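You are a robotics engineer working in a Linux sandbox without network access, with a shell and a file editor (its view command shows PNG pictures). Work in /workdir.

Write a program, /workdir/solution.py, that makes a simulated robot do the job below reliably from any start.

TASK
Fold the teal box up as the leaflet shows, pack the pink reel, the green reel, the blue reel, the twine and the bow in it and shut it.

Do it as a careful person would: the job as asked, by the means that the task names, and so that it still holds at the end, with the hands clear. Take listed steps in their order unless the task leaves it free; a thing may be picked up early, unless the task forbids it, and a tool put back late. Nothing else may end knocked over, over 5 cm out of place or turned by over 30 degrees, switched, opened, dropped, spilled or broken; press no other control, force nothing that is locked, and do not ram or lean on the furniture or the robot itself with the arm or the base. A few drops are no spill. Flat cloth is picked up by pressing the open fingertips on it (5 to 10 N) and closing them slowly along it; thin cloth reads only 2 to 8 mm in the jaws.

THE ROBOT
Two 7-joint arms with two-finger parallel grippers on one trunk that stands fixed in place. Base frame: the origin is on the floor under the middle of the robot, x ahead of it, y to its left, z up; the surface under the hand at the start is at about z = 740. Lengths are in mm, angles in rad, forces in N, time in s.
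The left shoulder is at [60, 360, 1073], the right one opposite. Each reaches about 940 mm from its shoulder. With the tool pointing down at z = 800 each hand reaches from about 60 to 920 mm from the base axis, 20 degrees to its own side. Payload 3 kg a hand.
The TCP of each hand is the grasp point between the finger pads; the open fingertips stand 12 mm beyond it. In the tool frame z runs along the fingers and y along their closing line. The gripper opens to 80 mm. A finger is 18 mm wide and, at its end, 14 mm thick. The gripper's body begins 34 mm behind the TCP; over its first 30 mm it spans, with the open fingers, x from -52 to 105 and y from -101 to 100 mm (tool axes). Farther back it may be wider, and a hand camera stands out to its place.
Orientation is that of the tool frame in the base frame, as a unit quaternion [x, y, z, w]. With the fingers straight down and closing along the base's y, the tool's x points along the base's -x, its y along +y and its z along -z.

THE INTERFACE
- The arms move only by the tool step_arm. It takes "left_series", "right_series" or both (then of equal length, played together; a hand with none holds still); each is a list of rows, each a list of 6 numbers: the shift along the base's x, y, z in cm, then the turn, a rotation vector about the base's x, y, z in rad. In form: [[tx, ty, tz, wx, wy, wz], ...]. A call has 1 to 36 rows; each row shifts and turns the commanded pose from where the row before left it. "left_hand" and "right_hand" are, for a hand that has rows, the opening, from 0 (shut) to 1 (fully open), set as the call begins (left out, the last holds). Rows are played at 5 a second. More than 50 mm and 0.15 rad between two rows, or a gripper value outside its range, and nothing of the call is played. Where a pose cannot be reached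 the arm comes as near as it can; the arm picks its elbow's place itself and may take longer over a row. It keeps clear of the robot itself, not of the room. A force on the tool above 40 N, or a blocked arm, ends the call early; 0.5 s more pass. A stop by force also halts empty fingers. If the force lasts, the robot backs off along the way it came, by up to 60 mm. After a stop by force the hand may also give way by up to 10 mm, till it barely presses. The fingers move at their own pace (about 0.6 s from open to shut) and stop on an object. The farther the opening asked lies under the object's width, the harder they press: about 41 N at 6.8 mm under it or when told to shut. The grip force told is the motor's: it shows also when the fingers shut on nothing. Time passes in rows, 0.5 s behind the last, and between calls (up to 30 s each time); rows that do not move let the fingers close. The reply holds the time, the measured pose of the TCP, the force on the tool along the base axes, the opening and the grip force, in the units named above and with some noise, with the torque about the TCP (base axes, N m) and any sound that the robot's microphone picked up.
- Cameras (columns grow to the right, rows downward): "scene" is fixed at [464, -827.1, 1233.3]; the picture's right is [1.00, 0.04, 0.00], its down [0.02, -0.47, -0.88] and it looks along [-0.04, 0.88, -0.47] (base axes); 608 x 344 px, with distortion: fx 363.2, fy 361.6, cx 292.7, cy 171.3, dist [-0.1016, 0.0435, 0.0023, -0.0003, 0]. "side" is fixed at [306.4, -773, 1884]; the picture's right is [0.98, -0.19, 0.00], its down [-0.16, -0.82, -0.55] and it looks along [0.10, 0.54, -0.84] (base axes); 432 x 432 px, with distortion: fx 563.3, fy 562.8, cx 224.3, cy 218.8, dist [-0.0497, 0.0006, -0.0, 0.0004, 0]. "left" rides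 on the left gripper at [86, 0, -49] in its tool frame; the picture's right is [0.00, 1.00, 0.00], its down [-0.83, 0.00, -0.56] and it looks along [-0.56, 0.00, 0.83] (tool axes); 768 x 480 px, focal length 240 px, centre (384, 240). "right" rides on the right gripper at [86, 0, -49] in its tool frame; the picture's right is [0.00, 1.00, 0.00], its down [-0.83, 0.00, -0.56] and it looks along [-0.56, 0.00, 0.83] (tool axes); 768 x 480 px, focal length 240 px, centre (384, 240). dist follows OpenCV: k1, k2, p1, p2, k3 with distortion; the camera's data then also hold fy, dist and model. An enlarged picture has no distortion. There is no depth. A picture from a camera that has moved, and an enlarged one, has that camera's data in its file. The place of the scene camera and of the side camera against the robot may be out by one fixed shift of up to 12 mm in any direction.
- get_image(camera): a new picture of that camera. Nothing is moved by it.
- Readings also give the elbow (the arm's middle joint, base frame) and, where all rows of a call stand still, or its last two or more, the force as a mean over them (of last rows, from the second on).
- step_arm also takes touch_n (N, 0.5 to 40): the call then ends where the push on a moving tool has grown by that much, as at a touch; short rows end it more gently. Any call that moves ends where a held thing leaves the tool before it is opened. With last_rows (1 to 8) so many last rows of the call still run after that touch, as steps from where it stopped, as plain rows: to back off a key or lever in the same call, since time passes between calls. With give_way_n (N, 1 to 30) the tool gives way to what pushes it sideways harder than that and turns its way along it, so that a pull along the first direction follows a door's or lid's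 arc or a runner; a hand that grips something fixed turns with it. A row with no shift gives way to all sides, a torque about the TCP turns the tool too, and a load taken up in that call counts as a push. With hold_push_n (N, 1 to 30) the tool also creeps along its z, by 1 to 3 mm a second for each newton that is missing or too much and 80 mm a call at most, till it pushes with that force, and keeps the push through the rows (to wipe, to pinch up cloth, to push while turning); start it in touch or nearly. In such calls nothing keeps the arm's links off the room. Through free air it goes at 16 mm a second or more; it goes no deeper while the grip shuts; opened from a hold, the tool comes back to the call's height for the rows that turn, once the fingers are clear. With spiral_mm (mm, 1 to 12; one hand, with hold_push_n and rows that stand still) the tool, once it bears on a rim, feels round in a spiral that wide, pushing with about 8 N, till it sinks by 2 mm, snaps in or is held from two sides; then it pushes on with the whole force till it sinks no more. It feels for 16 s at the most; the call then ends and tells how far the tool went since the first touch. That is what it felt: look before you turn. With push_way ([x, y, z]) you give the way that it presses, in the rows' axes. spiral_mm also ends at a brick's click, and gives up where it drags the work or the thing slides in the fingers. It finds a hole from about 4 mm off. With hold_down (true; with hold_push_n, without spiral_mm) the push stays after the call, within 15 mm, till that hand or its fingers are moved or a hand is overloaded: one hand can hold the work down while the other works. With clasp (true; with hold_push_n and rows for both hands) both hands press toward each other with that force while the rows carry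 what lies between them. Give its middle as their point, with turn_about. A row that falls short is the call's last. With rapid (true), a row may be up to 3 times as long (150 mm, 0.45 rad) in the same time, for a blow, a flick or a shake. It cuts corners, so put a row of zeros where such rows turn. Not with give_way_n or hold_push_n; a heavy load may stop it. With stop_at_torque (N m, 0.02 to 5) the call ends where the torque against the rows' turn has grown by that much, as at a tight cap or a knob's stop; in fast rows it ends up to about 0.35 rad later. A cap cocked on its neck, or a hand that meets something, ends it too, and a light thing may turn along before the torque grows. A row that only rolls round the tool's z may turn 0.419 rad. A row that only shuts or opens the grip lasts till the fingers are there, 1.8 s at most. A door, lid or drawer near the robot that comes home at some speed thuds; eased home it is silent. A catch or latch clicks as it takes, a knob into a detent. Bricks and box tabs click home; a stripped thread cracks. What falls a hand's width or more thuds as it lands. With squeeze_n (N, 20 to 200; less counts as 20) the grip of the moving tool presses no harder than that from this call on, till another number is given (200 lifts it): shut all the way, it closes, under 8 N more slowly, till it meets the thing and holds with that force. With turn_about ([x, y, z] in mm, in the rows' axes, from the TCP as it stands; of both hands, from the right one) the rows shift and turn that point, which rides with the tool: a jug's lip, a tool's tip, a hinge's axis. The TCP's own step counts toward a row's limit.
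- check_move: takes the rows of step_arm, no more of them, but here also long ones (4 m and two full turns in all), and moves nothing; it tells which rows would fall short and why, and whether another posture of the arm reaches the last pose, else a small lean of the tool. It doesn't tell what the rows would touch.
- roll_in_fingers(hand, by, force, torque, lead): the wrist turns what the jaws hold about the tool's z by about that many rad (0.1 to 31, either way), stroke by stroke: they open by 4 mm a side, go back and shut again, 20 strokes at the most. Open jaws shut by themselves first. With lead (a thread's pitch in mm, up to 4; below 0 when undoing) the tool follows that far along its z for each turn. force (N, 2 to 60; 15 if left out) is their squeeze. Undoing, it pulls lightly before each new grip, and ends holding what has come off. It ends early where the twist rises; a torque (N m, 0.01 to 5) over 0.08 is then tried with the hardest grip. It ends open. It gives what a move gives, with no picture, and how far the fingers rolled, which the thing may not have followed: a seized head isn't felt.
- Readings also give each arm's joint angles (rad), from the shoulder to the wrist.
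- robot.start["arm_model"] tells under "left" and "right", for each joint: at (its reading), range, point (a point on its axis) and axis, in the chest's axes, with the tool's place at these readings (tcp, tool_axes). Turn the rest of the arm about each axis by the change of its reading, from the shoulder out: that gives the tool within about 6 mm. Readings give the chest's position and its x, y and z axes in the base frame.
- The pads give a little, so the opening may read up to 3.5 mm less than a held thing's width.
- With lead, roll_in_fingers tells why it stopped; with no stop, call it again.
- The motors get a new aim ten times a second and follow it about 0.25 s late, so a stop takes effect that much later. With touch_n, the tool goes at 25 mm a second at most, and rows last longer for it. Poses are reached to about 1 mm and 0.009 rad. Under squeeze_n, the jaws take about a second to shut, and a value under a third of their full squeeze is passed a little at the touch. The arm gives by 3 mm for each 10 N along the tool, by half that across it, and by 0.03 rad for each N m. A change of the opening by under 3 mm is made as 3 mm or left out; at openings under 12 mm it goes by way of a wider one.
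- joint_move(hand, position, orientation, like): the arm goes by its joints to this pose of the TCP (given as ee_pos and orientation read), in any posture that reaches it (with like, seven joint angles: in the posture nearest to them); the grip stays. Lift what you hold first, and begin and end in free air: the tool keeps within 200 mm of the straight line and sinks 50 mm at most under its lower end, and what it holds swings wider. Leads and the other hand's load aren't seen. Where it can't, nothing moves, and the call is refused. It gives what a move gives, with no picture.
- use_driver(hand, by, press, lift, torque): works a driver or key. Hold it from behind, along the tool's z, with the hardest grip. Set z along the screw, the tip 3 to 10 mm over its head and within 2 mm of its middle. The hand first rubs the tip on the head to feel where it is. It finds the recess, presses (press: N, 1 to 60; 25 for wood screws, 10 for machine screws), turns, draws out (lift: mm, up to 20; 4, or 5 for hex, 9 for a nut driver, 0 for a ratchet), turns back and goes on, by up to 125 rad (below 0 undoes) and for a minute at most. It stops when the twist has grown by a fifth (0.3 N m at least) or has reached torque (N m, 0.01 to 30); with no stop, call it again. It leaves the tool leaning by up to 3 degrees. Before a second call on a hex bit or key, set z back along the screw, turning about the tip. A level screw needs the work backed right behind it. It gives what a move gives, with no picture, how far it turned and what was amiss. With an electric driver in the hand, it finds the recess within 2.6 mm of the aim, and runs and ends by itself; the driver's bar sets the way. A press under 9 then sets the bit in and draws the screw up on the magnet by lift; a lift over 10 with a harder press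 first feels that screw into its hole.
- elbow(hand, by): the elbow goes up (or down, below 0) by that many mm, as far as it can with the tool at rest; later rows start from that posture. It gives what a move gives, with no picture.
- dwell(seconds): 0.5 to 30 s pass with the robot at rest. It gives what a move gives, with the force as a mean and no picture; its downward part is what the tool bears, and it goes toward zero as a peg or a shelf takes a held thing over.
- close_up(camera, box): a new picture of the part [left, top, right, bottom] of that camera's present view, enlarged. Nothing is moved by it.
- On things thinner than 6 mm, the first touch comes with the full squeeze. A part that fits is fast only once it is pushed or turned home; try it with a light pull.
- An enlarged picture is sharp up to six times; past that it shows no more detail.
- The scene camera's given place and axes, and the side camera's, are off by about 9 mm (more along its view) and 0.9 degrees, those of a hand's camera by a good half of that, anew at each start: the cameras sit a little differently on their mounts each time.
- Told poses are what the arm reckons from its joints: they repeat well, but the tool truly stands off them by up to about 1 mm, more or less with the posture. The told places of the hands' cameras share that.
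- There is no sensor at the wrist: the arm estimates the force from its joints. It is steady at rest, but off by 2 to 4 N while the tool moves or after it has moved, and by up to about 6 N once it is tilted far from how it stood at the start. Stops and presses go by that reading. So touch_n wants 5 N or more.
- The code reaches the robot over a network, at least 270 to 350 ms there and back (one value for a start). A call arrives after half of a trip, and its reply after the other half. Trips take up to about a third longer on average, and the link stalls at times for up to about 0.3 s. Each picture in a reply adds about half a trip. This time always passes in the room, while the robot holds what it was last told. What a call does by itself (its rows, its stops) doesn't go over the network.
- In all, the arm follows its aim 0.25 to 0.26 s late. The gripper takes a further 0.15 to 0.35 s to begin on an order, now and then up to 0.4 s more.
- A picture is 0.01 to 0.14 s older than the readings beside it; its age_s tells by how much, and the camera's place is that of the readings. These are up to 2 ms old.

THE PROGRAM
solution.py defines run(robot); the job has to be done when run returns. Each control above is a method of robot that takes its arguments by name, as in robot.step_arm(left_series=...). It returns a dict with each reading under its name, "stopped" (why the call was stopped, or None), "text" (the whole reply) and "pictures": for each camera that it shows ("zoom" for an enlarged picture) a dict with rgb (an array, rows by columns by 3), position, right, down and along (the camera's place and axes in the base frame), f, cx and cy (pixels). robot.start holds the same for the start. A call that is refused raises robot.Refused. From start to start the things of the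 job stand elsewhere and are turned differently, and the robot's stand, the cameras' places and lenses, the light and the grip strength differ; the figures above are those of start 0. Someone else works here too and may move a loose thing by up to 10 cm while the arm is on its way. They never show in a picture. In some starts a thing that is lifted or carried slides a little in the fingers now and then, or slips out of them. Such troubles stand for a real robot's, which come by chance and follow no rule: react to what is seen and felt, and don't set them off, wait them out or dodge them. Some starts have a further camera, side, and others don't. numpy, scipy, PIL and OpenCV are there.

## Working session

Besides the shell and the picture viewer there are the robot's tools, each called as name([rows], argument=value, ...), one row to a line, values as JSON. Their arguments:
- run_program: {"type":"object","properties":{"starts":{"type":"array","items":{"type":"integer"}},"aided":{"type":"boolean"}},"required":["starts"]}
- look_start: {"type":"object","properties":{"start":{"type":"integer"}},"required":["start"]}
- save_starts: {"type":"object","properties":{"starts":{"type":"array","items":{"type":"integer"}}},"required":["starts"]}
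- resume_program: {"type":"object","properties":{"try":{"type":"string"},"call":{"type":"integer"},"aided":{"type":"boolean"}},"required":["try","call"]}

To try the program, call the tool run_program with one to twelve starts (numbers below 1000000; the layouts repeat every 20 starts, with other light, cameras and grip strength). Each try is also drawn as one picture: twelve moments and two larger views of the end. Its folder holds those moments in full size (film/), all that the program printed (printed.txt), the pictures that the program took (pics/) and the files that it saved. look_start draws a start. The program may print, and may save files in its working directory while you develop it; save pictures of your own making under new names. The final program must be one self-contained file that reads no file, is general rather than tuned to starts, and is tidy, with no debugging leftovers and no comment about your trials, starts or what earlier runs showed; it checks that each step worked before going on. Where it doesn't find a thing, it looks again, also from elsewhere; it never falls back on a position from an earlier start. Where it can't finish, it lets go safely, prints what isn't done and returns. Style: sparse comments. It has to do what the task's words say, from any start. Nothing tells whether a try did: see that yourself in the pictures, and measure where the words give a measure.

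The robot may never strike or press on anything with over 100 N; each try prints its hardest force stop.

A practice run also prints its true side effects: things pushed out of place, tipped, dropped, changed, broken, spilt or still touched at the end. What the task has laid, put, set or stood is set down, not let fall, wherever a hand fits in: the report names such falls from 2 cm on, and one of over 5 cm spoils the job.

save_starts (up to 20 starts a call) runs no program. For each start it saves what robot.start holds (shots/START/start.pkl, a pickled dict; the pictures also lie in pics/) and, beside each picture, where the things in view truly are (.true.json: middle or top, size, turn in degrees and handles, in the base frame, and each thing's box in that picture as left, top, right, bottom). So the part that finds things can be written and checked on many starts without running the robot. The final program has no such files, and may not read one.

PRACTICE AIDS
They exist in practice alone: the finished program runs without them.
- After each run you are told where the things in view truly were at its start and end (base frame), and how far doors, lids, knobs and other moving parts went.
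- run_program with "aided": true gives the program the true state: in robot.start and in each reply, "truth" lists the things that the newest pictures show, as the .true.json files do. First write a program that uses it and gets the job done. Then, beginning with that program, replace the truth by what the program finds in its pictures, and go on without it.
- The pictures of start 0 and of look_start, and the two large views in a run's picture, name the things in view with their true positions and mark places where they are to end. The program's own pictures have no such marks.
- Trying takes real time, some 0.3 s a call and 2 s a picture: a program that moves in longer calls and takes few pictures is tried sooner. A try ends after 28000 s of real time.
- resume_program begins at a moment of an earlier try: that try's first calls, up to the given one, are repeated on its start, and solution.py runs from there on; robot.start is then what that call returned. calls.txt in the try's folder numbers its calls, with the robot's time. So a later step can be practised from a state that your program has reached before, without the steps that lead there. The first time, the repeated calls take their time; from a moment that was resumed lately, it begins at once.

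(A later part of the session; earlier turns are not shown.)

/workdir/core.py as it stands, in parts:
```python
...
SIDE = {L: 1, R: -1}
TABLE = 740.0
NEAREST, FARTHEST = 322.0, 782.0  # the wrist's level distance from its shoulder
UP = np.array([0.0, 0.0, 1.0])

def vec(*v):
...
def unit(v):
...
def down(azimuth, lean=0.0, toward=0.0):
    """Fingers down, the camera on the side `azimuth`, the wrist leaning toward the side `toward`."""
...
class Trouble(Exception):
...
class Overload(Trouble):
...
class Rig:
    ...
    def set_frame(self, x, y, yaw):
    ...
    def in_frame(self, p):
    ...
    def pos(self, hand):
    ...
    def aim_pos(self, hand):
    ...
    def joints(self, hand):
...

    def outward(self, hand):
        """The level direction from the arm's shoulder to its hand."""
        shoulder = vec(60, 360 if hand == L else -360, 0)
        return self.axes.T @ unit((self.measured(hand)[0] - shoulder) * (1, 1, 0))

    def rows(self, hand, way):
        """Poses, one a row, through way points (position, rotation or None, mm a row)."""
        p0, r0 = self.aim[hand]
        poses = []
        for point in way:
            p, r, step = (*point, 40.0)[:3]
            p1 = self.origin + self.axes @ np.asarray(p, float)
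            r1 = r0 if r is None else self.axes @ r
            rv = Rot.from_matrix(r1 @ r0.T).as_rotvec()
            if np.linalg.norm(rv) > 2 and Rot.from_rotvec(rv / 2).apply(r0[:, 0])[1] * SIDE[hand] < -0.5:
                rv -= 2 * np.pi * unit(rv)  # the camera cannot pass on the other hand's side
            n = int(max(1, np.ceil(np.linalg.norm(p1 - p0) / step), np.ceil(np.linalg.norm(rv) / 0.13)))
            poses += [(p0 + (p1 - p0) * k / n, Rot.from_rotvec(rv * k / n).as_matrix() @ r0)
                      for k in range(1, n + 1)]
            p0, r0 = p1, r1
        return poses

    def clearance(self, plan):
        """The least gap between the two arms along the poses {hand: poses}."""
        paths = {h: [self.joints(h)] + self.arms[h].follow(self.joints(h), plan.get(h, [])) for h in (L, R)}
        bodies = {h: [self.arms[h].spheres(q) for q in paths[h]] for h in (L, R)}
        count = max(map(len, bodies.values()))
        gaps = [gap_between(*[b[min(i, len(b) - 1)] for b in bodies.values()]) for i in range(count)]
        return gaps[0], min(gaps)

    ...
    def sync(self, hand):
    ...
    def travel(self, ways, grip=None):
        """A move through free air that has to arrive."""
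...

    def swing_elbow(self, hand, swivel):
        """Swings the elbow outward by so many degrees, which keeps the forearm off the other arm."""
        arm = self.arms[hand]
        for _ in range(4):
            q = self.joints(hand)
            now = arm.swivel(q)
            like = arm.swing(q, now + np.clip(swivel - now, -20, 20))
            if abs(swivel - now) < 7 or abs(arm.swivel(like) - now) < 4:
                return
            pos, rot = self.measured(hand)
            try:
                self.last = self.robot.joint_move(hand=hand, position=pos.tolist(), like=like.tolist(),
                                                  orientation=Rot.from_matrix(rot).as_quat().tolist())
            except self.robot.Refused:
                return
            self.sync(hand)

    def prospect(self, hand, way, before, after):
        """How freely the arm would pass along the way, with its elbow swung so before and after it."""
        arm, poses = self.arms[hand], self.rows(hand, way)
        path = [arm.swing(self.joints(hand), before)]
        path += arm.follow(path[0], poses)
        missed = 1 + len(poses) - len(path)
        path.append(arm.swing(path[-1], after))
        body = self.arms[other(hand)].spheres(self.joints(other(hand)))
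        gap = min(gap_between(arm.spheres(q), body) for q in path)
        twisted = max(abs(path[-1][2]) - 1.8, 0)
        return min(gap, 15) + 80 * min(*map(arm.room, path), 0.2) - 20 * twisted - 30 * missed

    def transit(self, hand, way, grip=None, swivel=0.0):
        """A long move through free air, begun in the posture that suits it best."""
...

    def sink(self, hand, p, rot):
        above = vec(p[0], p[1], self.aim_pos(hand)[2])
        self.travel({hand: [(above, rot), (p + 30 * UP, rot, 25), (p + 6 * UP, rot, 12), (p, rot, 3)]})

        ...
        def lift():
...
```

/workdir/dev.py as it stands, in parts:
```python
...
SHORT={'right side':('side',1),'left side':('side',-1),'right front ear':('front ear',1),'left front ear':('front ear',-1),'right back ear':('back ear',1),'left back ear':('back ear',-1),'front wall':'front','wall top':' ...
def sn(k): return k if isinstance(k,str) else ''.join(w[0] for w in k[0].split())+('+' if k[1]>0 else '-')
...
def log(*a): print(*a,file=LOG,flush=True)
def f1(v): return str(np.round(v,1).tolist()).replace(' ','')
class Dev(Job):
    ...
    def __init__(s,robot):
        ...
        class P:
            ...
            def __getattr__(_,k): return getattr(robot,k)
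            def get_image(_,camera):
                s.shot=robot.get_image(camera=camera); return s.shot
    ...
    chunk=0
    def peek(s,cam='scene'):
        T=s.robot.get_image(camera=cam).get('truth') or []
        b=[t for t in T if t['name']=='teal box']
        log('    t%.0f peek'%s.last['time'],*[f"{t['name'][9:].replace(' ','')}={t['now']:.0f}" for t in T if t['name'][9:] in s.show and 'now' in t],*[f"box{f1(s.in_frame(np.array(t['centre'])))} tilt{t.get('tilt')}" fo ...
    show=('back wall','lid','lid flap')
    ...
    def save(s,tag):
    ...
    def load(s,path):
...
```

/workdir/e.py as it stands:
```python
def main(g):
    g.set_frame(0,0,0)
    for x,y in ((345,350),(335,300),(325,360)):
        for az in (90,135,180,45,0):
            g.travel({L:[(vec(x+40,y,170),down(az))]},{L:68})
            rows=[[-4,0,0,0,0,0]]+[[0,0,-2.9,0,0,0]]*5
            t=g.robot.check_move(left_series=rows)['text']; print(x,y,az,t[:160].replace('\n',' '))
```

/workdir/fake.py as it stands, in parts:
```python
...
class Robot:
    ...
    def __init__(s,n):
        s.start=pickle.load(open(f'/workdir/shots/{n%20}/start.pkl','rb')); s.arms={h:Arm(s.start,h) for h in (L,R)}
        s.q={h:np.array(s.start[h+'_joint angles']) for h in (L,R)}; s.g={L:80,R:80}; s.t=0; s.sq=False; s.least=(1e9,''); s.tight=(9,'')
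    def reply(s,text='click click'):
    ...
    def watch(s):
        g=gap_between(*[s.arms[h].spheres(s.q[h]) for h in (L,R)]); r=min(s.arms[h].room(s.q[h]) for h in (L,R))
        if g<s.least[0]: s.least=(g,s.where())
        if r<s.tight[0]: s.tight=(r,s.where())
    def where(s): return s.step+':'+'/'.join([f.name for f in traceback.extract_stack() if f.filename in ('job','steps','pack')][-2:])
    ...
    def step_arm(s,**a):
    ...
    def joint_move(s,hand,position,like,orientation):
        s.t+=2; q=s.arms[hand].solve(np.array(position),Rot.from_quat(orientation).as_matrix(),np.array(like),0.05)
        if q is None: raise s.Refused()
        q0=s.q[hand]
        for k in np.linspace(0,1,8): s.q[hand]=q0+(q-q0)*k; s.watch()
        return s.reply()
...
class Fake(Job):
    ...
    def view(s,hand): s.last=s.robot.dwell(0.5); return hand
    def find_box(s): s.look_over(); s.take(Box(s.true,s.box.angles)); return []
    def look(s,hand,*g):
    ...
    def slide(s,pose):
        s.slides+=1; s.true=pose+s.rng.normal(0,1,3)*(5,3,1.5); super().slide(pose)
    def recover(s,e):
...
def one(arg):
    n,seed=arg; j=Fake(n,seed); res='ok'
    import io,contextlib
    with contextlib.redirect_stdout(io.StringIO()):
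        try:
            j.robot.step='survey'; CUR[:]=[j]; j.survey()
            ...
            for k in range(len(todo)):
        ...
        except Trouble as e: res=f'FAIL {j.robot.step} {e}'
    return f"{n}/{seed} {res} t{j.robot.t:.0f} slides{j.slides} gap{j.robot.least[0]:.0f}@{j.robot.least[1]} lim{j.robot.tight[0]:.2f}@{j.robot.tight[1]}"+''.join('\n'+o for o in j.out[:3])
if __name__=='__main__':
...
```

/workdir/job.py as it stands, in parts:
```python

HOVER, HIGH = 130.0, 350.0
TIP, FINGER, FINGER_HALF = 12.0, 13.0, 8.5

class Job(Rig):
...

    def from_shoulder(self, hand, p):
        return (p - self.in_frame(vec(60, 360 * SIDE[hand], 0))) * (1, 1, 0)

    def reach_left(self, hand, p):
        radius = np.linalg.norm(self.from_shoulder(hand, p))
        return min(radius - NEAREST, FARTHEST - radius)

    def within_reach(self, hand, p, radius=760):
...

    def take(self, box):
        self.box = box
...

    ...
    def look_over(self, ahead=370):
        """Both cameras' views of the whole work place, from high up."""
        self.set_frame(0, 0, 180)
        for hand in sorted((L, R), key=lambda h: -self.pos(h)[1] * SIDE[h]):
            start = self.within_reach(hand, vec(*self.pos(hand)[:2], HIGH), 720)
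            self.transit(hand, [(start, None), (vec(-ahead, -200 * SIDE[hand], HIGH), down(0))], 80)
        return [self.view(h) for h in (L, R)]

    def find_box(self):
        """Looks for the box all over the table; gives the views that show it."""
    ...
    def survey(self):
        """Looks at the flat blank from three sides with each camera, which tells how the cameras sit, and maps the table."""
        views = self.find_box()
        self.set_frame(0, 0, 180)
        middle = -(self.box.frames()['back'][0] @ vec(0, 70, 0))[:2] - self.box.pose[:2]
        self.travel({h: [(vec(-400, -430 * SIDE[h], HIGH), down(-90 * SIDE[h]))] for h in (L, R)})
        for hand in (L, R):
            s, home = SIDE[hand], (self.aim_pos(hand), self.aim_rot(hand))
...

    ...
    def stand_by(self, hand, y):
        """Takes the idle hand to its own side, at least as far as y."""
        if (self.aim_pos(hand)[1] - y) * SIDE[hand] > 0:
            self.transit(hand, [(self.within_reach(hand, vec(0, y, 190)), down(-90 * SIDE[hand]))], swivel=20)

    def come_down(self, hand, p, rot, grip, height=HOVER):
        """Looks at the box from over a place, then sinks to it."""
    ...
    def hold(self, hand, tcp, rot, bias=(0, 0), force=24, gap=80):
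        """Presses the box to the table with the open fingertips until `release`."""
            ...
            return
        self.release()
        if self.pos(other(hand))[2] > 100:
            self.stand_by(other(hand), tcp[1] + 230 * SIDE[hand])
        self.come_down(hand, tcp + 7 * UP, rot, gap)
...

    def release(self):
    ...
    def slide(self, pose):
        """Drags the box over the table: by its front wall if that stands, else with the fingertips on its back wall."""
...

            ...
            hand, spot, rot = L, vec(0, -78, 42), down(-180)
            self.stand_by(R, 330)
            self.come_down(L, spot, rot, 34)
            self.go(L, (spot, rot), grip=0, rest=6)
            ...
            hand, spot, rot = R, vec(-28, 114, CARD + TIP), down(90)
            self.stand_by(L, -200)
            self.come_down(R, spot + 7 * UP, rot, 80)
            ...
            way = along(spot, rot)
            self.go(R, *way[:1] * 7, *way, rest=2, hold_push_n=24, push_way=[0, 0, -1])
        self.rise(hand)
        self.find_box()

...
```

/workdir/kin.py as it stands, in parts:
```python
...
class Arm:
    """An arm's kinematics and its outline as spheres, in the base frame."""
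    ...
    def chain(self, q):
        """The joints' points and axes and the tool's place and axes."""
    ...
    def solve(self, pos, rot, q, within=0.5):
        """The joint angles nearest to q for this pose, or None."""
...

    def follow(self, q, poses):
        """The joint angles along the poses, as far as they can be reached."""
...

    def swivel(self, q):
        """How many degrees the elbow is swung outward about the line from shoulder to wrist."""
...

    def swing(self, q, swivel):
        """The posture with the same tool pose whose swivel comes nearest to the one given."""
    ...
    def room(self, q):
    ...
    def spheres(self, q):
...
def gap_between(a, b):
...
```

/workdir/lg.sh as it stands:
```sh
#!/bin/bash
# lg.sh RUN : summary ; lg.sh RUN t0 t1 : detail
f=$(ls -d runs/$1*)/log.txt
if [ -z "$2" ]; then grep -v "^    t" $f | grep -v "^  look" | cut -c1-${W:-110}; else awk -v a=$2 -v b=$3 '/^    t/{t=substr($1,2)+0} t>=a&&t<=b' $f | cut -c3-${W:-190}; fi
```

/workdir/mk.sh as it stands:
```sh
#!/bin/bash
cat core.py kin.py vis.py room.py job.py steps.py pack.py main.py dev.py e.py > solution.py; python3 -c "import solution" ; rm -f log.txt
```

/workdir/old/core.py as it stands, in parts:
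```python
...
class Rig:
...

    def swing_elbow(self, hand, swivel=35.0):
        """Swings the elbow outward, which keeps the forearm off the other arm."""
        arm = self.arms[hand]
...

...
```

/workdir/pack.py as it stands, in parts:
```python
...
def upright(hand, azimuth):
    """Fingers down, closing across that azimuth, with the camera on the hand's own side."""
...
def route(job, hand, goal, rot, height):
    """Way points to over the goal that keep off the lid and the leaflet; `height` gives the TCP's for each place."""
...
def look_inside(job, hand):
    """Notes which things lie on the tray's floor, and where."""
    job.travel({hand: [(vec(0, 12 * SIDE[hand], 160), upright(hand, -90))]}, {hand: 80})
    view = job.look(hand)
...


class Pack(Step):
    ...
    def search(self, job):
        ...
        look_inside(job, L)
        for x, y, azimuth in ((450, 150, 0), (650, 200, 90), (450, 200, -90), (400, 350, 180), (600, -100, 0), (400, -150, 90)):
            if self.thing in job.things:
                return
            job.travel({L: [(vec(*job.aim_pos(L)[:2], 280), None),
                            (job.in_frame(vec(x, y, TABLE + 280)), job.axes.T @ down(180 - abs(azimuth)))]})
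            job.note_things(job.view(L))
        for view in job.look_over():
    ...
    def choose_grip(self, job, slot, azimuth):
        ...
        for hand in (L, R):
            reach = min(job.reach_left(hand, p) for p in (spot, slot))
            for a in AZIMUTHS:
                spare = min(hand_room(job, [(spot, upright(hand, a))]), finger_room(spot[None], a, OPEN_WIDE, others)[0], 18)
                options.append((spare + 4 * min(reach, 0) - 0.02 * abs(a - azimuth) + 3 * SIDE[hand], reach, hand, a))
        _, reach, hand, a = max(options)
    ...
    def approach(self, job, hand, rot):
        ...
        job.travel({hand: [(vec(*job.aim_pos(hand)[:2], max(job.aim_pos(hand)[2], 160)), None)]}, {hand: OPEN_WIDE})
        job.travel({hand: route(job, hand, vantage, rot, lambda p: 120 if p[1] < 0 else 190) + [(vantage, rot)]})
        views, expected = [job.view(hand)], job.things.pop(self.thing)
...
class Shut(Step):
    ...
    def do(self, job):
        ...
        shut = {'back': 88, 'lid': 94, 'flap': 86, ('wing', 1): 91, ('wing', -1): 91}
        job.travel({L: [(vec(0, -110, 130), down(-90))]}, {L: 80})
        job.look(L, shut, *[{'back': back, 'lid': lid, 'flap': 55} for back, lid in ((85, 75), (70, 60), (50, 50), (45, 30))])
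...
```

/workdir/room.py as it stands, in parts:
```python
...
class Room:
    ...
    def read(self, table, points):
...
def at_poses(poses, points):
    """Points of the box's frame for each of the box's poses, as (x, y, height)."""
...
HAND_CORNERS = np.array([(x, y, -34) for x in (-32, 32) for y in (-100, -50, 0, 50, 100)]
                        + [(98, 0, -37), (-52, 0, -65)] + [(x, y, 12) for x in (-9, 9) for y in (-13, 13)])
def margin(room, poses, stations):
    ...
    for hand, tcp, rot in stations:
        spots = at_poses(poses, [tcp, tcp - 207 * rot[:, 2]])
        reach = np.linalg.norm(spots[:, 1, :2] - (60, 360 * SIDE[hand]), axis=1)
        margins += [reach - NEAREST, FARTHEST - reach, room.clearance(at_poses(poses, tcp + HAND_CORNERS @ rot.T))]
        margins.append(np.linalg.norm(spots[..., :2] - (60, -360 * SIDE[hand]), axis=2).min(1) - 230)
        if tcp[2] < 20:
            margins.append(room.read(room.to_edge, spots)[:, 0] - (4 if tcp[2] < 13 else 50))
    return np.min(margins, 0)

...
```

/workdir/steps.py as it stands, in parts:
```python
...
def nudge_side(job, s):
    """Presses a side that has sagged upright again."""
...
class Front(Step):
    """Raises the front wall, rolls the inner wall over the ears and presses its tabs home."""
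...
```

```bash
cd /workdir && cat > t12.py <<'E'
exec(open('off.py').read())
S=pickle.load(open('shots/8/start.pkl','rb')); a=Arm(S,R); q0=np.array(S['right_joint angles'])
def go(q,p,rot,n,sw=None):
    p0=a.chain(q)[2]
    for k in range(1,n+1):
        q=a.solve(p0+(p-p0)*k/n,rot,q,0.05)
        if sw: q=a.swing(q,sw)
    return q
for az in (0,180,-90):
  rot=down(az); q=a.solve(vec(600,-300,870),down(180),q0)
  for k in np.linspace(180,az%360+(360 if az==0 else 0),12): q=a.solve(vec(600,-300,870),down(k),q)
  q=a.swing(q,35)
  for r in (325,360,400,450):
    h=go(q,vec(60+r,-340,870),rot,10,35); lo=go(h,vec(60+r,-340,755),rot,20); up=go(lo,vec(60+r,-340,870),rot,20); up2=go(up,vec(60+r,-340,980),rot,20)
    print(az,r,*[f'{x[:3]} s{a.swivel(x):.0f} |' for x in (h,lo,up,up2)])
E
python3 t12.py
```

```text
0 325 [-1.96  0.62  1.77] s35 | [-1.24  0.63  0.94] s31 | [-1.97  0.59  1.79] s33 | [-2.17  0.91  2.18] s45 |
0 360 [-1.79  0.62  1.65] s35 | [-1.22  0.7   0.96] s34 | [-1.8   0.59  1.65] s34 | [-2.05  0.84  2.08] s44 |
0 400 [-1.62  0.61  1.52] s35 | [-1.16  0.75  0.95] s36 | [-1.62  0.59  1.52] s34 | [-1.91  0.76  1.97] s42 |
0 450 [-1.41  0.62  1.37] s35 | [-1.06  0.8   0.92] s36 | [-1.41  0.61  1.36] s34 | [-1.73  0.66  1.82] s38 |
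180 325 [-1.96  0.62  1.77] s35 | [-1.24  0.64  0.94] s31 | [-1.97  0.59  1.79] s33 | [-2.17  0.91  2.18] s45 |
180 360 [-1.79  0.62  1.65] s35 | [-1.22  0.7   0.96] s34 | [-1.8   0.59  1.65] s34 | [-2.05  0.84  2.08] s44 |
180 400 [-1.62  0.6   1.52] s34 | [-1.15  0.74  0.94] s35 | [-1.62  0.58  1.52] s33 | [-1.92  0.75  1.97] s42 |
180 450 [-1.41  0.62  1.37] s35 | [-1.06  0.8   0.92] s36 | [-1.41  0.61  1.36] s34 | [-1.73  0.66  1.82] s38 |
-90 325 [-1.96  0.62  1.77] s35 | [-1.24  0.64  0.94] s31 | [-1.97  0.59  1.79] s33 | [-2.17  0.91  2.18] s45 |
-90 360 [-1.79  0.62  1.65] s35 | [-1.22  0.7   0.96] s34 | [-1.8   0.59  1.65] s34 | [-2.05  0.84  2.08] s44 |
-90 400 [-1.62  0.6   1.52] s34 | [-1.15  0.74  0.94] s35 | [-1.61  0.58  1.52] s33 | [-1.91  0.75  1.97] s42 |
-90 450 [-1.41  0.62  1.37] s35 | [-1.06  0.8   0.92] s36 | [-1.41  0.61  1.36] s34 | [-1.73  0.66  1.82] s38 |
```

```bash
cd /workdir && python3 - <<'E'
s=open('core.py').read()
old=s[s.index("    def prospect"):s.index("    def sink")]
s=s.replace(old,'''    def transit(self, hand, way, grip=None):
        """A long move through free air."""
        self.swing_elbow(hand)
        self.travel({hand: way}, None if grip is None else {hand: grip})
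        self.swing_elbow(hand)

    def hover(self, hand, p, rot, grip, height):
        self.transit(hand, [(vec(p[0], p[1], height), rot)], grip)

''')
s=s.replace('''    def swing_elbow(self, hand, swivel):
        """Swings the elbow outward by so many degrees, which keeps the forearm off the other arm."""''','''    def swing_elbow(self, hand, swivel=35.0):
        """Swings the elbow outward, which keeps the forearm off the other arm."""''')
open('core.py','w').write(s)
s=open('job.py').read()
s=s.replace("down(-90 * SIDE[hand]))], swivel=20)","down(-90 * SIDE[hand]))])")
s=s.replace('''        views = self.find_box()
        self.set_frame(0, 0, 180)
        middle''','''        self.set_frame(0, 0, 180)
        self.travel({h: [(vec(*self.pos(h)[:2], HIGH), None), (vec(-720, -360 * SIDE[h], HIGH), down(0))] for h in (L, R)})
        for hand in (L, R):
            self.swing_elbow(hand)  # begun with the arm stretched, this swing keeps the shoulder off its limits
        views = self.find_box()
        self.set_frame(0, 0, 180)
        middle''')
open('job.py','w').write(s)
s=open('fake.py').read()
s=s.replace("        if r<s.tight[0]","        if s.step!='survey' and min(s.q[h][1] for h in (L,R))<s.q2[0]: s.q2=(min(s.q[h][1] for h in (L,R)),s.where())\n        if r<s.tight[0]").replace("s.tight=(9,'')","s.tight=s.q2=(9,'')").replace('@{j.robot.tight[1]}"','@{j.robot.tight[1]} q2 {j.robot.q2[0]:.2f}@{j.robot.q2[1]}"')
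open('fake.py','w').write(s)
E
time python3 fake.py 0 2>&1 | cut -c1-200
```

```text
60/0 FAIL packing pink reel the arms would run into each other t865 slides2 gap8@front wall:do/lock lim0.00@near side:slide/look_over q2 -1.07@front wall:nudge_side/come_down
  ! packing pink reel the arms would run into each other @do/approach/travel/move [ 509.36 -110.01  187.41] 
  ! packing pink reel the arms would run into each other @do/approach/travel/move [ 509.36 -110.01  187.41] 
  ! packing pink reel the arms would run into each other @do/approach/travel/move [ 509.36 -110.01  187.41] 
63/0 ok t1070 slides2 gap8@front wall:do/lock lim0.00@near side:slide/look_over q2 -1.28@shutting lid:do/come_down
44/0 ok t1090 slides2 gap8@front wall:do/lock lim0.00@near side:slide/look_over q2 -1.15@flap:do/hold
  ! back wall the arms would run into each other @do/go/go/move [ 537.48 -100.88  181.91] 
47/0 ok t1018 slides1 gap8@front wall:do/lock lim0.00@near side:slide/look_over q2 -0.64@near side:slide
48/0 ok t1175 slides3 gap8@front wall:do/lock lim0.00@near side:recover/look_over q2 -0.52@near side:do/hold
  ! near side the arms would run into each other @do/fold_up/hover/transit [421.19 -28.19 184.78] 
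51/0 ok t1198 slides3 gap8@front wall:do/lock lim0.00@near side:hold/come_down q2 -1.27@far wing:do/hold
  ! near side the arms would run into each other @do/fold_up/hover/transit [ 590.56 -224.19  178.51] 
  ! back wall the arms would run into each other @do/go/go/move [ 539.14 -161.78  178.94] 
52/0 ok t1223 slides4 gap8@front wall:do/lock lim0.00@near side:slide/come_down q2 -1.20@near wing:do/hold
  ! back wall the arms would run into each other @do/go/go/move [ 528.43 -148.25  179.43] 
54/0 ok t1057 slides2 gap8@front wall:do/lock lim0.00@near side:slide/look_over q2 -1.07@front wall:nudge_side/come_down
56/0 ok t1308 slides6 gap7@front wall:do/lock lim0.00@near side:slide/look_over q2 -1.26@near wing:do/hold
  ! back wall the arms would run into each other @do/go/go/move [ 517.03 -165.65  185.19] 
57/0 ok t1274 slides6 gap5@front wall:do/lock lim0.00@near side:recover/look_over q2 -1.44@near wing:do/hold
  ! near side the arms would run into each other @do/fold_up/hover/transit [ 419.76 -117.17  176.28] 
  ! near front ear the arms would run into each other @make_room/slide/slide/come_down [ 382.79 -111.5   190.3 ] 
  ! near wing the arms would run into each other @make_room/slide/slide/come_down [ 431.91 -241.77  197.36] 
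58/0 ok t1259 slides4 gap8@front wall:do/lock lim0.00@near side:hold/come_down q2 -1.21@near wing:do/hold
  ! near side the arms would run into each other @do/fold_up/hover/transit [ 565.12 -206.2   188.6 ] 
  ! back wall the arms would run into each other @do/go/go/move [ 539.54 -140.22  180.62] 
79/0 ok t1302 slides6 gap7@front wall:do/lock lim0.00@near side:do/fold_up q2 -1.29@near wing:do/hold
  ! back wall the arms would run into each other @do/go/go/move [ 477.03 -195.65  190.19] 
21/0 ok t1236 slides4 gap5@front wall:do/lock lim0.00@near side:slide q2 -1.23@near wing:do/hold
  ! back wall the arms would run into each other @do/go/go/move [ 528.43 -148.25  184.43] 
26/0 ok t1087 slides2 gap8@far side:hold/release lim0.00@near side:slide/come_down q2 -1.19@front wall:do/nudge_side
  ! near side an arm did not get where it was sent @make_room/slide/slide/come_down [ 524.69 -260.72  186.03] ('right', array([-2.86, -0.31,  2.86,  2.38,  0.18,  0.47, -1.83]))
  ! back wall the arms would run into each other @do/go/go/move [ 537.48 -100.88  181.91] 
65/0 ok t1229 slides4 gap7@front wall:do/lock lim0.00@near side:hold/come_down q2 -0.96@far side:do/hold
  ! near side the arms would run into each other @do/fold_up/hover/transit [436.81   6.91 177.41] 
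  ! far front ear the arms would run into each other @make_room/slide/slide/come_down [377.63 -31.14 176.48] 
69/0 ok t1057 slides1 gap8@front wall:do/lock lim0.00@near side:slide/come_down q2 -1.26@flap:do/hold
  ! back wall the arms would run into each other @do/go/go/move [ 569.86 -109.29  178.24] 
73/0 ok t1228 slides4 gap8@front wall:do/lock lim0.00@near side:slide/look_over q2 -1.12@front wall:nudge_side/come_down
  ! back wall the arms would run into each other @do/go/go/move [ 466.45 -142.91  196.89] 
real	1m0.888s
user	1m43.563s
sys	0m9.204s
```

```bash
cd /workdir && python3 - <<'E'
s=open('core.py').read()
old=s[s.index("    def clearance"):s.index("    def go(")]
s=s.replace(old,'''    def check_apart(self, paths):
        """Refuses paths {hand: joint angles} on which the arms would meet."""
        bodies = [[self.arms[h].spheres(q) for q in [self.joints(h)] + paths.get(h, [])] for h in (L, R)]
        gaps = [gap_between(*[b[min(i, len(b) - 1)] for b in bodies]) for i in range(max(map(len, bodies)))]
        if min(gaps) < min(gaps[0] - 2, 0):
            raise Trouble('the arms would run into each other')

    def stop(self, hands):
        """Why the last call ended early, or None."""
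        why = self.last['stopped'] or ('out of reach' if 'out of reach' in self.last['text'] else None)
        if why:
            for hand in hands:
                self.sync(hand)
            if 'passed its limit' in why:
                raise Overload('a hand met more force than it should')
        return why

    def move(self, ways, grip=None, rest=0, **options):
        """Plays the ways {hand: way points}; gives why the move was stopped, or None."""
        plan = {h: self.rows(h, way) for h, way in ways.items()}
        n = max(len(p) for p in plan.values()) + rest
        plan = {h: p + p[-1:] * (n - len(p)) for h, p in plan.items()}
        self.check_apart({h: self.arms[h].follow(self.joints(h), poses) for h, poses in plan.items()})
        for i in range(0, n, 36):
            args = dict(options)
            for h, poses in plan.items():
                series = []
                for p, r in poses[i:i + 36]:
                    p0, r0 = self.aim[h]
                    series.append(np.r_[(p - p0) / 10, Rot.from_matrix(r @ r0.T).as_rotvec()].tolist())
                    self.aim[h] = (p, r)
                args[h + '_series'] = series
                if grip and h in grip:
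                    args[h + '_hand'] = float(np.clip(grip[h] / 80, 0, 1))
            self.last = self.robot.step_arm(**args)
            why = self.stop(plan)
            if why:
                return why
        return None

''')
old=s[s.index("    def swing_elbow"):s.index("    def hover")]
s=s.replace(old,'''    def transit(self, hand, way, grip=None):
        """A long move through free air, in hops that keep the elbow outward and so the forearm off the other arm."""
        arm, poses = self.arms[hand], self.rows(hand, way)
        path = arm.follow(self.joints(hand), poses, SWIVEL)
        if len(path) < len(poses):
            raise Trouble('a place is out of reach')
        self.check_apart({hand: path})
        for k in arm.hops([self.joints(hand)] + path):
            pos, rot = poses[k - 1]
            try:
                self.last = self.robot.joint_move(hand=hand, position=pos.tolist(), like=path[k - 1].tolist(),
                                                  orientation=Rot.from_matrix(rot).as_quat().tolist())
                self.aim[hand] = pos, rot
            except self.robot.Refused:
                self.travel({hand: [(self.in_frame(pos), self.axes.T @ rot)]})
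            if self.stop([hand]):
                raise Trouble('an arm did not get where it was sent')
        self.travel({hand: way[-1:]}, None if grip is None else {hand: grip})

''')
s=s.replace("UP = np.array","SWIVEL = 35.0\nUP = np.array")
open('core.py','w').write(s)
s=open('kin.py').read()
old=s[s.index("    def follow"):s.index("    def swivel")]
s=s.replace(old,'''    def follow(self, q, poses, swivel=None):
        """The joint angles along the poses, as far as they can be reached."""
        path = []
        for pos, rot in poses:
            q = self.solve(pos, rot, q)
            if q is None:
                break
            if swivel:
                q = self.swing(q, swivel)
            path.append(q)
        return path

    def hops(self, path, stray=9.0):
        """The numbers of a few postures of the path between which joint moves keep the tool near its way."""
        def keeps_to_way(i, j):
            way = np.concatenate([np.linspace(a, b, 12) for a, b in zip(places[i:j], places[i + 1:])])
            made = np.array([self.chain(q)[2] for q in np.linspace(path[i], path[j], 7)])
            return np.linalg.norm(made[:, None] - way, axis=2).min(1).max() < stray

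        places, chosen = [self.chain(q)[2] for q in path], [0]
        for j in range(2, len(path)):
            if not keeps_to_way(chosen[-1], j):
                chosen.append(j - 1)
        return chosen[1:] + [len(path) - 1]

''')
open('kin.py','w').write(s)
s=open('job.py').read()
s=s.replace('''        self.travel({h: [(vec(*self.pos(h)[:2], HIGH), None), (vec(-720, -360 * SIDE[h], HIGH), down(0))] for h in (L, R)})
        for hand in (L, R):
            self.swing_elbow(hand)  # begun with the arm stretched, this swing keeps the shoulder off its limits
''','''        # An elbow that first swings outward while the arm is stretched keeps the shoulder off its limits.
        self.travel({h: [(vec(*self.pos(h)[:2], HIGH), None), (vec(-720, -360 * SIDE[h], HIGH), down(0))] for h in (L, R)})
''')
s=s.replace("        self.travel({h: [(vec(-400, -430 * SIDE[h], HIGH), down(-90 * SIDE[h]))] for h in (L, R)})\n","        for hand in (L, R):\n            self.transit(hand, [(vec(-400, -430 * SIDE[hand], HIGH), down(-90 * SIDE[hand]))])\n")
open('job.py','w').write(s)

s=open('pack.py').read()
s=s.replace("job.travel({hand: [(vec(0, 12 * SIDE[hand], 160), upright(hand, -90))]}, {hand: 80})","job.transit(hand, [(vec(0, 12 * SIDE[hand], 160), upright(hand, -90))], 80)")
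s=s.replace("""            job.travel({L: [(vec(*job.aim_pos(L)[:2], 280), None),
                            (job.in_frame(vec(x, y, TABLE + 280)), job.axes.T @ down(180 - abs(azimuth)))]})
""","""            job.transit(L, [(vec(*job.aim_pos(L)[:2], 280), None), (job.in_frame(vec(x, y, TABLE + 280)), job.axes.T @ down(azimuth))])
""")
s=s.replace("((450, 150, 0), (650, 200, 90), (450, 200, -90), (400, 350, 180), (600, -100, 0), (400, -150, 90))","((450, 150, 180), (650, 200, 90), (420, 350, 90), (600, -20, 180))")
s=s.replace("job.travel({hand: route(job, hand, vantage, rot, lambda p: 120 if p[1] < 0 else 190) + [(vantage, rot)]})","job.transit(hand, route(job, hand, vantage, rot, lambda p: 120 if p[1] < 0 else 190) + [(vantage, rot)])")
s=s.replace("reach = min(job.reach_left(hand, p) for p in (spot, slot))","reach = min(job.reach_left(hand, p, 275) for p in (spot, slot))")
s=s.replace("+ 3 * SIDE[hand], reach","+ 10 * SIDE[hand], reach")
s=s.replace("job.travel({L: [(vec(0, -110, 130), down(-90))]}, {L: 80})","job.transit(L, [(vec(0, -110, 130), down(-90))], 80)")
open('pack.py','w').write(s)
s=open('job.py').read()
s=s.replace("def reach_left(self, hand, p):","def reach_left(self, hand, p, nearest):").replace("min(radius - NEAREST, FARTHEST - radius)","min(radius - nearest, FARTHEST - radius)")
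open('job.py','w').write(s)
s=open('fake.py').read()
s=s.replace("s.t+=2; q=","s.t+=2; s.hops+=1; q=").replace("    step=''","    step=''; hops=0").replace("slides{j.slides}","h{j.robot.hops} slides{j.slides}")
open('fake.py','w').write(s)
E
time python3 fake.py 0 2>&1 | cut -c1-200
```

```text
60/0 ok t1142 h136 slides2 gap8@front wall:do/lock lim0.14@packing pink reel:do/approach q2 0.08@back wall:do
63/0 ok t1127 h131 slides2 gap8@front wall:do/lock lim0.19@near wing:do/fold_up q2 0.15@back wall:do
44/0 ok t1112 h130 slides2 gap8@front wall:do/lock lim0.14@near back ear:do/come_down q2 0.13@back wall:do
47/0 ok t1058 h113 slides1 gap8@front wall:do/lock lim0.24@near wing:do/fold_up q2 0.07@back wall:do
48/0 ok t1171 h139 slides3 gap8@front wall:do/lock lim0.11@packing bow:do/approach q2 0.17@back wall:do
51/0 ok t1141 h138 slides2 gap8@front wall:do/lock lim0.15@near back ear:do/come_down q2 -0.40@back wall:do
52/0 ok t1240 h162 slides4 gap8@front wall:do/lock lim0.16@far back ear:hold/release q2 0.01@back wall:do
54/0 ok t1121 h128 slides2 gap8@front wall:do/lock lim0.22@near wing:do/fold_up q2 0.13@back wall:do
56/0 ok t1350 h200 slides6 gap7@front wall:do/lock lim0.12@near wing:slide/look_over q2 -0.04@back wall:do
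57/0 ok t1277 h179 slides5 gap7@front wall:do/lock lim0.00@shutting lid:do/come_down q2 0.13@back wall:do
  ! near front ear the arms would run into each other @make_room/slide/slide/come_down [ 391.96 -109.99  188.93] 
  ! near wing the arms would run into each other @make_room/slide/slide/come_down [ 428.96 -240.68  195.59] 
58/0 ok t1260 h171 slides4 gap8@front wall:do/lock lim0.17@near wing:do/fold_up q2 0.04@back wall:do
79/0 ok t1372 h210 slides6 gap7@front wall:do/lock lim0.06@far wing:hold/stand_by q2 -0.17@back wall:do
21/0 ok t1246 h166 slides4 gap5@front wall:do/lock lim0.21@near back ear:do/come_down q2 0.10@back wall:do
26/0 ok t1109 h129 slides2 gap7@near front ear:hold/stand_by lim0.21@near back ear:do/come_down q2 0.13@back wall:do
65/0 ok t1240 h158 slides4 gap5@front wall:do/lock lim0.13@near side:do/fold_up q2 0.18@back wall:do
  ! far front ear the arms would run into each other @make_room/slide/slide/come_down [382.31 -29.43 175.69] 
69/0 ok t1052 h111 slides1 gap8@front wall:do/lock lim0.27@near wing:do/fold_up q2 0.11@back wall:do
73/0 ok t1249 h165 slides4 gap8@front wall:do/lock lim0.17@near back ear:do/come_down q2 -0.57@back wall:do
real	0m58.182s
user	1m39.889s
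sys	0m8.897s
```

```bash
cd /workdir && python3 - <<'E'
s=open('job.py').read()
s=s.replace("self.stand_by(L, -200)","self.stand_by(L, -270)")
open('job.py','w').write(s)
s=open('fake.py').read()
s=s.replace("if s.step!='survey' and min","if s.step!='survey' and s.where()[-12:]!='back wall:do' and min")
s=s.replace("s.tight=(r,s.where())","s.tight=(r,s.where()+str([h[0]+str(np.argmin(np.minimum(s.q[h]-s.arms[h].limits[:,0],s.arms[h].limits[:,1]-s.q[h]))+1) for h in (L,R) if s.arms[h].room(s.q[h])==r]))")
s=s.replace("gap{j.robot.least[0]:.0f}@{j.robot.least[1]}","gap{j.robot.least[0]:.0f}")
open('fake.py','w').write(s)
E
time python3 fake.py 1,2,3 2>&1 | cut -c1-200 > f.txt; grep -c ok f.txt; awk '/FAIL|^  /{print;next} {if (substr($6,4)+0<4 || substr($7,4,4)+0<0.06 || $0~/q2 -/) print}' f.txt
```

```text
50
60/2 ok t1311 h196 slides2 gap3 lim0.14@packing pink reel:do/approach['l4'] q2 0.20@back wall:do/release
47/1 ok t1221 h170 slides1 gap1 lim0.19@near wing:do/fold_up['r4'] q2 0.17@back wall:do/release
56/2 ok t1557 h276 slides6 gap1 lim0.16@shutting lid:do/come_down['r7'] q2 0.27@back wall:do/release
57/1 ok t1486 h245 slides5 gap6 lim0.00@shutting lid:do/come_down['r7'] q2 0.41@near wing:do/fold_up
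  ! near front ear the arms would run into each other @make_room/slide/slide/come_down [ 387.16 -110.03  190.25] 
  ! near wing the arms would run into each other @make_room/slide/slide/come_down [ 430.74 -242.2   194.16] 
57/2 FAIL near front ear the arms would run into each other t304 h63 slides2 gap5 lim0.13@far side:hold/stand_by['r1'] q2 0.36@near front ear:slide/come_down
  ! near front ear the arms would run into each other @make_room/slide/slide/rise [ 380.31 -115.11  187.96] 
  ! near front ear the arms would run into each other @recover/recover/let_go/go [ 380.31 -115.11  187.96] 
  ! near front ear the arms would run into each other @recover/recover/let_go/go [ 380.31 -115.11  187.96] 
  ! near front ear the arms would run into each other @make_room/slide/slide/come_down [ 386.12 -110.91  191.68] 
  ! near wing the arms would run into each other @make_room/slide/slide/come_down [ 425.22 -239.99  196.11] 
79/1 ok t1634 h304 slides6 gap6 lim0.04@near back ear:slide/look_over['r1'] q2 0.38@back wall:do/release
79/2 ok t1598 h296 slides6 gap3 lim0.03@near back ear:slide/look_over['r1'] q2 0.35@back wall:do/release
79/3 ok t1540 h273 slides6 gap6 lim0.04@back wall:do['r7'] q2 0.33@back wall:do/release
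21/2 ok t1332 h194 slides4 gap8 lim0.18@near back ear:do/come_down['r4'] q2 -0.85@shutting lid:do/come_down
26/1 ok t1410 h227 slides3 gap0 lim0.20@near wing:fold_up/grip_edge['r4'] q2 0.22@back wall:do/release
26/3 ok t1415 h234 slides2 gap-2 lim0.14@near back ear:do/come_down['r4'] q2 0.15@back wall:do/release
  ! far front ear the arms would run into each other @make_room/slide/slide/come_down [371.02 -29.91 175.15] 
  ! far front ear the arms would run into each other @make_room/slide/slide/come_down [384.49 -32.31 174.21] 
  ! far front ear the arms would run into each other @make_room/slide/slide/come_down [385.27 -32.46 172.41] 
real	3m15.699s
user	5m53.075s
sys	0m29.402s
```

```bash
cd /workdir && python3 - <<'E'
s=open('job.py').read()
i=s.index("    def from_shoulder"); j=s.index("    def take(")
blk=s[i:j]; s=s[:i]+s[j:]
s=s.replace("HOVER, HIGH = 130.0, 350.0\n","")
i=s.index("        self.set_frame(0, 0, 180)\n        # An elbow"); j=s.index("        views = self.find_box()\n        self.set_frame")
s=s[:i]+s[j:]
s=s.replace("self.stand_by(L, -270)","self.stand_by(L, -230)")
open('job.py','w').write(s)
s=open('core.py').read()
s=s.replace("SWIVEL = 35.0\n","HOVER, HIGH = 130.0, 350.0\n")
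i=s.index("    def outward"); j=s.index("    def rows")
s=s[:i]+blk+'''    def outward(self, hand):
        return unit(self.from_shoulder(hand, self.pos(hand)))

'''+s[j:]
s=s.replace('''    def transit(self, hand, way, grip=None):
        """A long move through free air, in hops that keep the elbow outward and so the forearm off the other arm."""
''','''    def hop(self, hand, way, swivel):
        """Follows the way by joint moves, with the elbow swung outward by so many degrees."""
''').replace("poses, SWIVEL)","poses, swivel)")
s=s.replace('''        self.travel({hand: way[-1:]}, None if grip is None else {hand: grip})
''','''
    def transit(self, hand, way, grip=None):
        """A long move through free air. The elbow stays outward, which keeps the forearm off the other arm."""
        if self.joints(hand)[1] < 0:  # swung out while the upper arm leans back, the shoulder would end at its limit
            above = self.within_reach(hand, vec(*self.aim_pos(hand)[:2], HIGH), 720)
            stretched = self.in_frame(vec(720, 360 * SIDE[hand], TABLE + HIGH))
            self.hop(hand, [(above, None), (stretched, down(-90 * SIDE[hand]))], 0)
            way = [(above, None), *way]
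        self.hop(hand, way, 35)
        self.travel({hand: way[-1:]}, None if grip is None else {hand: grip})
''')
open('core.py','w').write(s)
s=open('kin.py').read()
s=s.replace("            if swivel:\n","            if swivel is not None:\n")
open('kin.py','w').write(s)
s=open('room.py').read()
old=s[s.index("        spots = at_poses(poses, [tcp, tcp - 207"):s.index("        if tcp[2] < 20:")]
s=s.replace(old,'''        spots = at_poses(poses, [tcp, tcp - 207 * rot[:, 2]])
        x, y = (spots[:, 1, :2] - (60, 360 * SIDE[hand])).T
        roll = SIDE[hand] * (poses[:, 2] + np.degrees(np.arctan2(rot[1, 0], rot[0, 0]) - np.arctan2(y, x)))
        margins += [np.hypot(x, y) - NEAREST, FARTHEST - np.hypot(x, y), 3 * ((roll + 60) % 360 - 26),
                    np.linalg.norm(spots[..., :2] - (60, -360 * SIDE[hand]), axis=2).min(1) - 230,
                    room.clearance(at_poses(poses, tcp + HAND_CORNERS @ rot.T))]
''')
open('room.py','w').write(s)
s=open('fake.py').read()
s=s.replace("s.slides+=1; s.true=pose+s.rng.normal(0,1,3)*(5,3,1.5); super().slide(pose)","s.slides+=1; s.pend=pose+s.rng.normal(0,1,3)*(5,3,1.5); super().slide(pose)")
s=s.replace("    def find_box(s): s.look_over();","    pend=None\n    def find_box(s):\n        s.true=s.true if s.pend is None else s.pend; s.pend=None; s.look_over();")
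s=s.replace("gap{j.robot.least[0]:.0f}","gap{j.robot.least[0]:.0f}@{j.robot.least[1].replace(' ','_')}")
open('fake.py','w').write(s)
open('fk.sh','w').write('''#!/bin/bash
python3 fake.py "$@" 2>&1 | cut -c1-220 > f.txt; grep -c " ok " f.txt; awk '/FAIL|^  |Error/{print;next} {if (substr($6,4)+0<4 || substr($7,4,4)+0<0.03) print}' f.txt
''')
E
chmod +x fk.sh; time ./fk.sh 0,2,3; awk '{print $5}' f.txt | sort | uniq -c
```

```text
51
60/2 ok t1320 h196 slides2 gap3@far_wing:look_over lim0.14@packing pink reel:do/approach['l4'] q2 0.20@back wall:do/release
56/2 ok t1568 h275 slides6 gap1@far_wing:look_over lim0.16@front wall:let_go['r4'] q2 0.28@back wall:do/release
  ! near front ear the arms would run into each other @make_room/slide/slide/go [ 373.75 -372.24  160.09] 
  ! near wing the arms would run into each other @make_room/slide/slide/go [378.78  57.01 171.53] 
  ! near front ear the arms would run into each other @make_room/slide/slide/go [ 379.34 -371.33  159.07] 
  ! near wing the arms would run into each other @make_room/slide/slide/go [375.65  66.4  168.27] 
  ! near front ear the arms would run into each other @make_room/slide/slide/go [ 377.27 -369.63  159.35] 
  ! near wing the arms would run into each other @make_room/slide/slide/go [383.14  59.29 170.18] 
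79/2 ok t1671 h315 slides7 gap3@far_wing:look_over lim0.03@near back ear:slide/look_over['r1'] q2 0.36@back wall:do/release
26/3 ok t1435 h240 slides2 gap-2@far_side:look_over lim0.15@near back ear:do/come_down['r4'] q2 0.14@back wall:do/release
  ! far front ear the arms would run into each other @make_room/slide/slide/go [ 397.29 -342.39  175.06] 
  ! far front ear the arms would run into each other @make_room/slide/slide/go [ 402.94 -341.16  173.67] 
  ! far front ear the arms would run into each other @make_room/slide/slide/go [ 401.63 -339.3   174.6 ] 
      3 arms
      4 slides1
     19 slides2
      4 slides3
     13 slides4
      2 slides5
      5 slides6
      4 slides7
      6 the
real	3m50.955s
user	6m44.902s
sys	0m39.481s
```

```bash
cd /workdir && python3 - <<'E'
s=open('job.py').read()
s=s.replace("self.stand_by(R, 330)\n            self.come_down(L","self.stand_by(R, 330 + max(ahead, 0))\n            self.come_down(L").replace("self.stand_by(L, -230)","self.stand_by(L, -200 + min(ahead, 0))")
s=s.replace("        self.release()\n        if self.box.angles['front'] > 80:","        self.release()\n        ahead = self.in_frame(vec(*pose[:2], TABLE))[1]\n        if self.box.angles['front'] > 80:")
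s=s.replace("hold_push_n=24, push_way=[0, 0, -1])\n        self.rise","hold_push_n=17, push_way=[0, 0, -1])\n        self.rise")
open('job.py','w').write(s)
s=open('dev.py').read()
s=s.replace("    chunk=0\n","""    def hop(s,hand,way,swivel):
        t=s.last['time']; s.nj=0
        try: super().hop(hand,way,swivel)
        finally: log(f"    t{s.last['time']:.0f} hop {hand[0]} {s.last['time']-t:.1f}s sw{s.arms[hand].swivel(s.joints(hand)):.0f} e{f1(s.pos(hand)-s.aim_pos(hand))} q{f1(s.joints(hand))}",s.last['stopped'] or '')
    chunk=0
""")
s=s.replace("            def get_image(_,camera):","""            def joint_move(_,**k):
                try: return robot.joint_move(**k)
                except robot.Refused as e: log('  REFUSED',str(e)[:150]); raise
            def get_image(_,camera):""")
s=s.replace("""    def peek(s,cam='scene'):
        T=s.robot.get_image(camera=cam).get('truth') or []""","""    cam='scene'
    def peek(s):
        T=s.robot.get_image(camera=s.cam).get('truth') or []""")
s=s.replace("""f"{t['name'][9:].replace(' ','')}={t['now']:.0f}" for t in T if t['name'][9:] in s.show and 'now' in t]""","""f"{sn(SHORT[t['name'][9:]])}={t['now']:.0f}" for t in sorted(T,key=lambda t:t['name']) if t['name'][9:] in s.show and 'now' in t]""")
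open('dev.py','w').write(s)
open('e.py','w').write('''def main(g):
    g.load('/workdir/runs/066_start69/state_4.pkl'); g.cam='left'; g.show=('front wall','wall top','inner wall','left front ear','right front ear','left side','right side')
    F=Front(); g.hold(*F.stations[0], bias=(0, -1), force=20); F.lift(g)
    for s in (1,-1): nudge_side(g,s)
    g.save('a'); log('SAVED t',g.last['time']); g.chunk=3; F.roll(g); g.chunk=0
    for gap, z in ((42, 32), (36, 24)):
        g.go(L, (vec(F.X, -84 + gap / 2, z + TIP), down(180), 4), grip=gap, rest=1); g.peek()
    g.robot.get_image(camera='right'); g.robot.get_image(camera='scene')
''')
E
./mk.sh; W=150 ./lg.sh 066_start69 305 402 | grep -v "go L\|hover" | cut -c1-140
```

```text
look v19 l moved[0.4,0.5,0.0] err[0.0,-0.9,-0.2] be+=-34/-34 fe-=92/93 be-=-32/-32
EP 4 the front wall t307 [588.1,-114.1,171.8]
  t310 go R[18.7,150.0,120.8] e[-0.2,-1.0,-9.2] F[-1.2,-0.4,0.0] g80 
  t312 stand_by L[0.2,-137.8,189.9] e[0.2,0.2,-0.1] F[-0.4,0.0,-0.3] g0 
look v20 r moved[-0.7,-0.3,-0.1] err[0.7,-0.5,-0.3] be+=-34/-34 s+=81/81 be-=-32/-33 fe-=92/93 fe+=93/95
  t318 sink R[40.2,91.8,22.0] e[0.2,-0.2,0.0] F[-1.0,0.4,2.0] g80 
  t321 go R[39.3,91.9,15.4] e[0.0,0.0,0.0] F[-0.8,0.5,1.1] g80 touch
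  t324 go R[39.4,91.7,15.1] e[-1.8,-0.1,-0.3] F[-2.8,2.1,20.3] g80 
look v21 l moved[-0.0,-0.1,-0.1] err[0.7,-0.4,-0.4] be+=-34/-34 s+=81/80 be-=-32/-33 s-=81/81
  t336 sink L[-25.2,-200.5,16.6] e[-0.2,0.5,0.6] F[0.6,1.3,2.4] g0 r[39.3,91.6,15.1] e[-1.8,-0.1,-0.3] F[-3.2,2.0,20.4] g80 
look v22 l moved[0.4,-0.7,-0.3] err[0.2,0.2,0.4] be+=-34/-34 s+=81/80 be-=-32/-33 s-=81/82
look v23 l moved[-0.2,-0.0,-0.0] err[0.4,0.2,0.3] be+=-34/-34 s+=81/80 be-=-32/-33 s-=81/82
  t373 sink L[-24.7,-200.7,15.9] e[0.3,0.3,-0.1] F[-0.2,0.7,1.1] g0 r[39.2,91.3,15.1] e[-1.7,-0.0,-0.3] F[-2.8,2.5,20.3] g80 
look v24 l moved[0.4,-0.8,-0.0] err[-0.1,1.0,0.3] be+=-34/-34 s+=81/80 top=1/7 be-=-32/-33 s-=81/81
```

resume_program(try="066_start69", call=123, aided=true)

```text
start 69: the program ran to its end; ended at 463 s after 81 calls; force stops 0; side effects: rb box is still touched; rb box inner is still touched; rb box lid is still touched; picture: runs/068_start69/film.png
truly, at the start (base frame, mm): teal box middle [642.0, -219.0, 741.0], turned 156.0 degrees; pink reel middle [649.0, 257.0, 757.0], turned 102.0 degrees; teal box inside top [641.0, -221.0, 743.0], turned 156.0 degrees; green reel middle [625.0, 170.0, 757.0], turned 102.0 degrees; blue reel middle [567.0, 239.0, 757.0], turned 102.0 degrees; twine middle [543.0, 152.0, 757.0], turned 102.0 degrees; bow middle [485.0, 221.0, 757.0], turned 102.0 degrees; gift wrap work board middle [575.0, 200.0, 744.0], turned 102.0 degrees; teal box back wall middle [598.0, -315.0, 741.0], turned to -0.0 degrees (shut 90.0, open 0.0); teal box right side middle [542.0, -174.0, 741.0], turned to 0.0 degrees (shut 90.0, open 0.0); teal box right back ear middle [499.0, -269.0, 741.0], turned to 0.0 degrees (shut 90.0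, open 0.0); teal box left side middle [742.0, -265.0, 741.0], turned to 0.0 degrees (shut 90.0, open 0.0); teal box front wall middle [686.0, -123.0, 741.0], turned to -0.0 degrees (shut 90.0, open 0.0); teal box left back ear middle [699.0, -360.0, 741.0], turned to 0.0 degrees (shut 90.0, open 0.0); teal box right front ear middle [586.0, -76.0, 741.0], turned to -0.0 degrees (shut 90.0, open 0.0); teal box wall top middle [697.0, -99.0, 741.0], turned to -0.0 degrees (shut 90.0, open 0.0)
truly, at the end (base frame, mm): teal box middle [588.0, -114.0, 741.0], turned 171.0 degrees; pink reel middle [649.0, 257.0, 757.0], turned 102.0 degrees; teal box inside top [587.0, -116.0, 743.0], turned 171.0 degrees; green reel middle [625.0, 170.0, 757.0], turned 102.0 degrees; blue reel middle [567.0, 239.0, 757.0], turned 102.0 degrees; twine middle [543.0, 152.0, 757.0], turned 102.0 degrees; bow middle [485.0, 221.0, 757.0], turned 102.0 degrees; teal box inner wall middle [596.0, -58.0, 772.0], turned to 33.1 degrees (shut 90.0, open 0.0); teal box wall top middle [599.0, -38.0, 788.0], turned to 97.3 degrees (shut 90.0, open 0.0); teal box front wall middle [600.0, -34.0, 765.0], turned to 90.5 degrees (shut 90.0, open 0.0); teal box left front ear middle [656.0, -47.0, 765.0], turned to 92.3 degrees (shut 90.0, open 0.0); teal box back wall middle [572.0, -218.0, 741.0], turned to -0.0 degrees (shut 90.0, open 0.0); teal box right back ear middle [472.0, -198.0, 765.0], turned to -34.5 degrees (shut 90.0, open 0.0); teal box right front ear middle [543.0, -30.0, 765.0], turned to 92.4 degrees (shut 90.0, open 0.0); teal box left side middle [673.0, -127.0, 765.0], turned to 90.5 degrees (shut 90.0, open 0.0); teal box right side middle [502.0, -101.0, 765.0], turned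 to 90.5 degrees (shut 90.0, open 0.0)
truly, parts that move: teal box back wall turns from 90 (shut) to 0 (open) degrees: -0 at the start, -0 to -0 on the way, -0 at the end; teal box right side turns from 90 (shut) to 0 (open) degrees: 0 at the start, 0 to 158.7 on the way, 90.5 at the end; teal box right back ear turns from 90 (shut) to 0 (open) degrees: 0 at the start, -69.7 to 0.1 on the way, -34.5 at the end; teal box left side turns from 90 (shut) to 0 (open) degrees: 0 at the start, 0 to 152.5 on the way, 90.5 at the end; teal box front wall turns from 90 (shut) to 0 (open) degrees: -0 at the start, -0 to 90.7 on the way, 90.5 at the end; teal box left back ear turns from 90 (shut) to 0 (open) degrees: 0 at the start, -47.3 to 0 on the way, -32.4 at the end; teal box right front ear turns from 90 (shut) to 0 (open) degrees: -0 at the start, -69.8 to 171.5 on the way, 92.4 at the end; teal box wall top turns from 90 (shut) to 0 (open) degrees: -0 at the start, -0 to 98.1 on the way, 97.3 at the end
DONE t461
```

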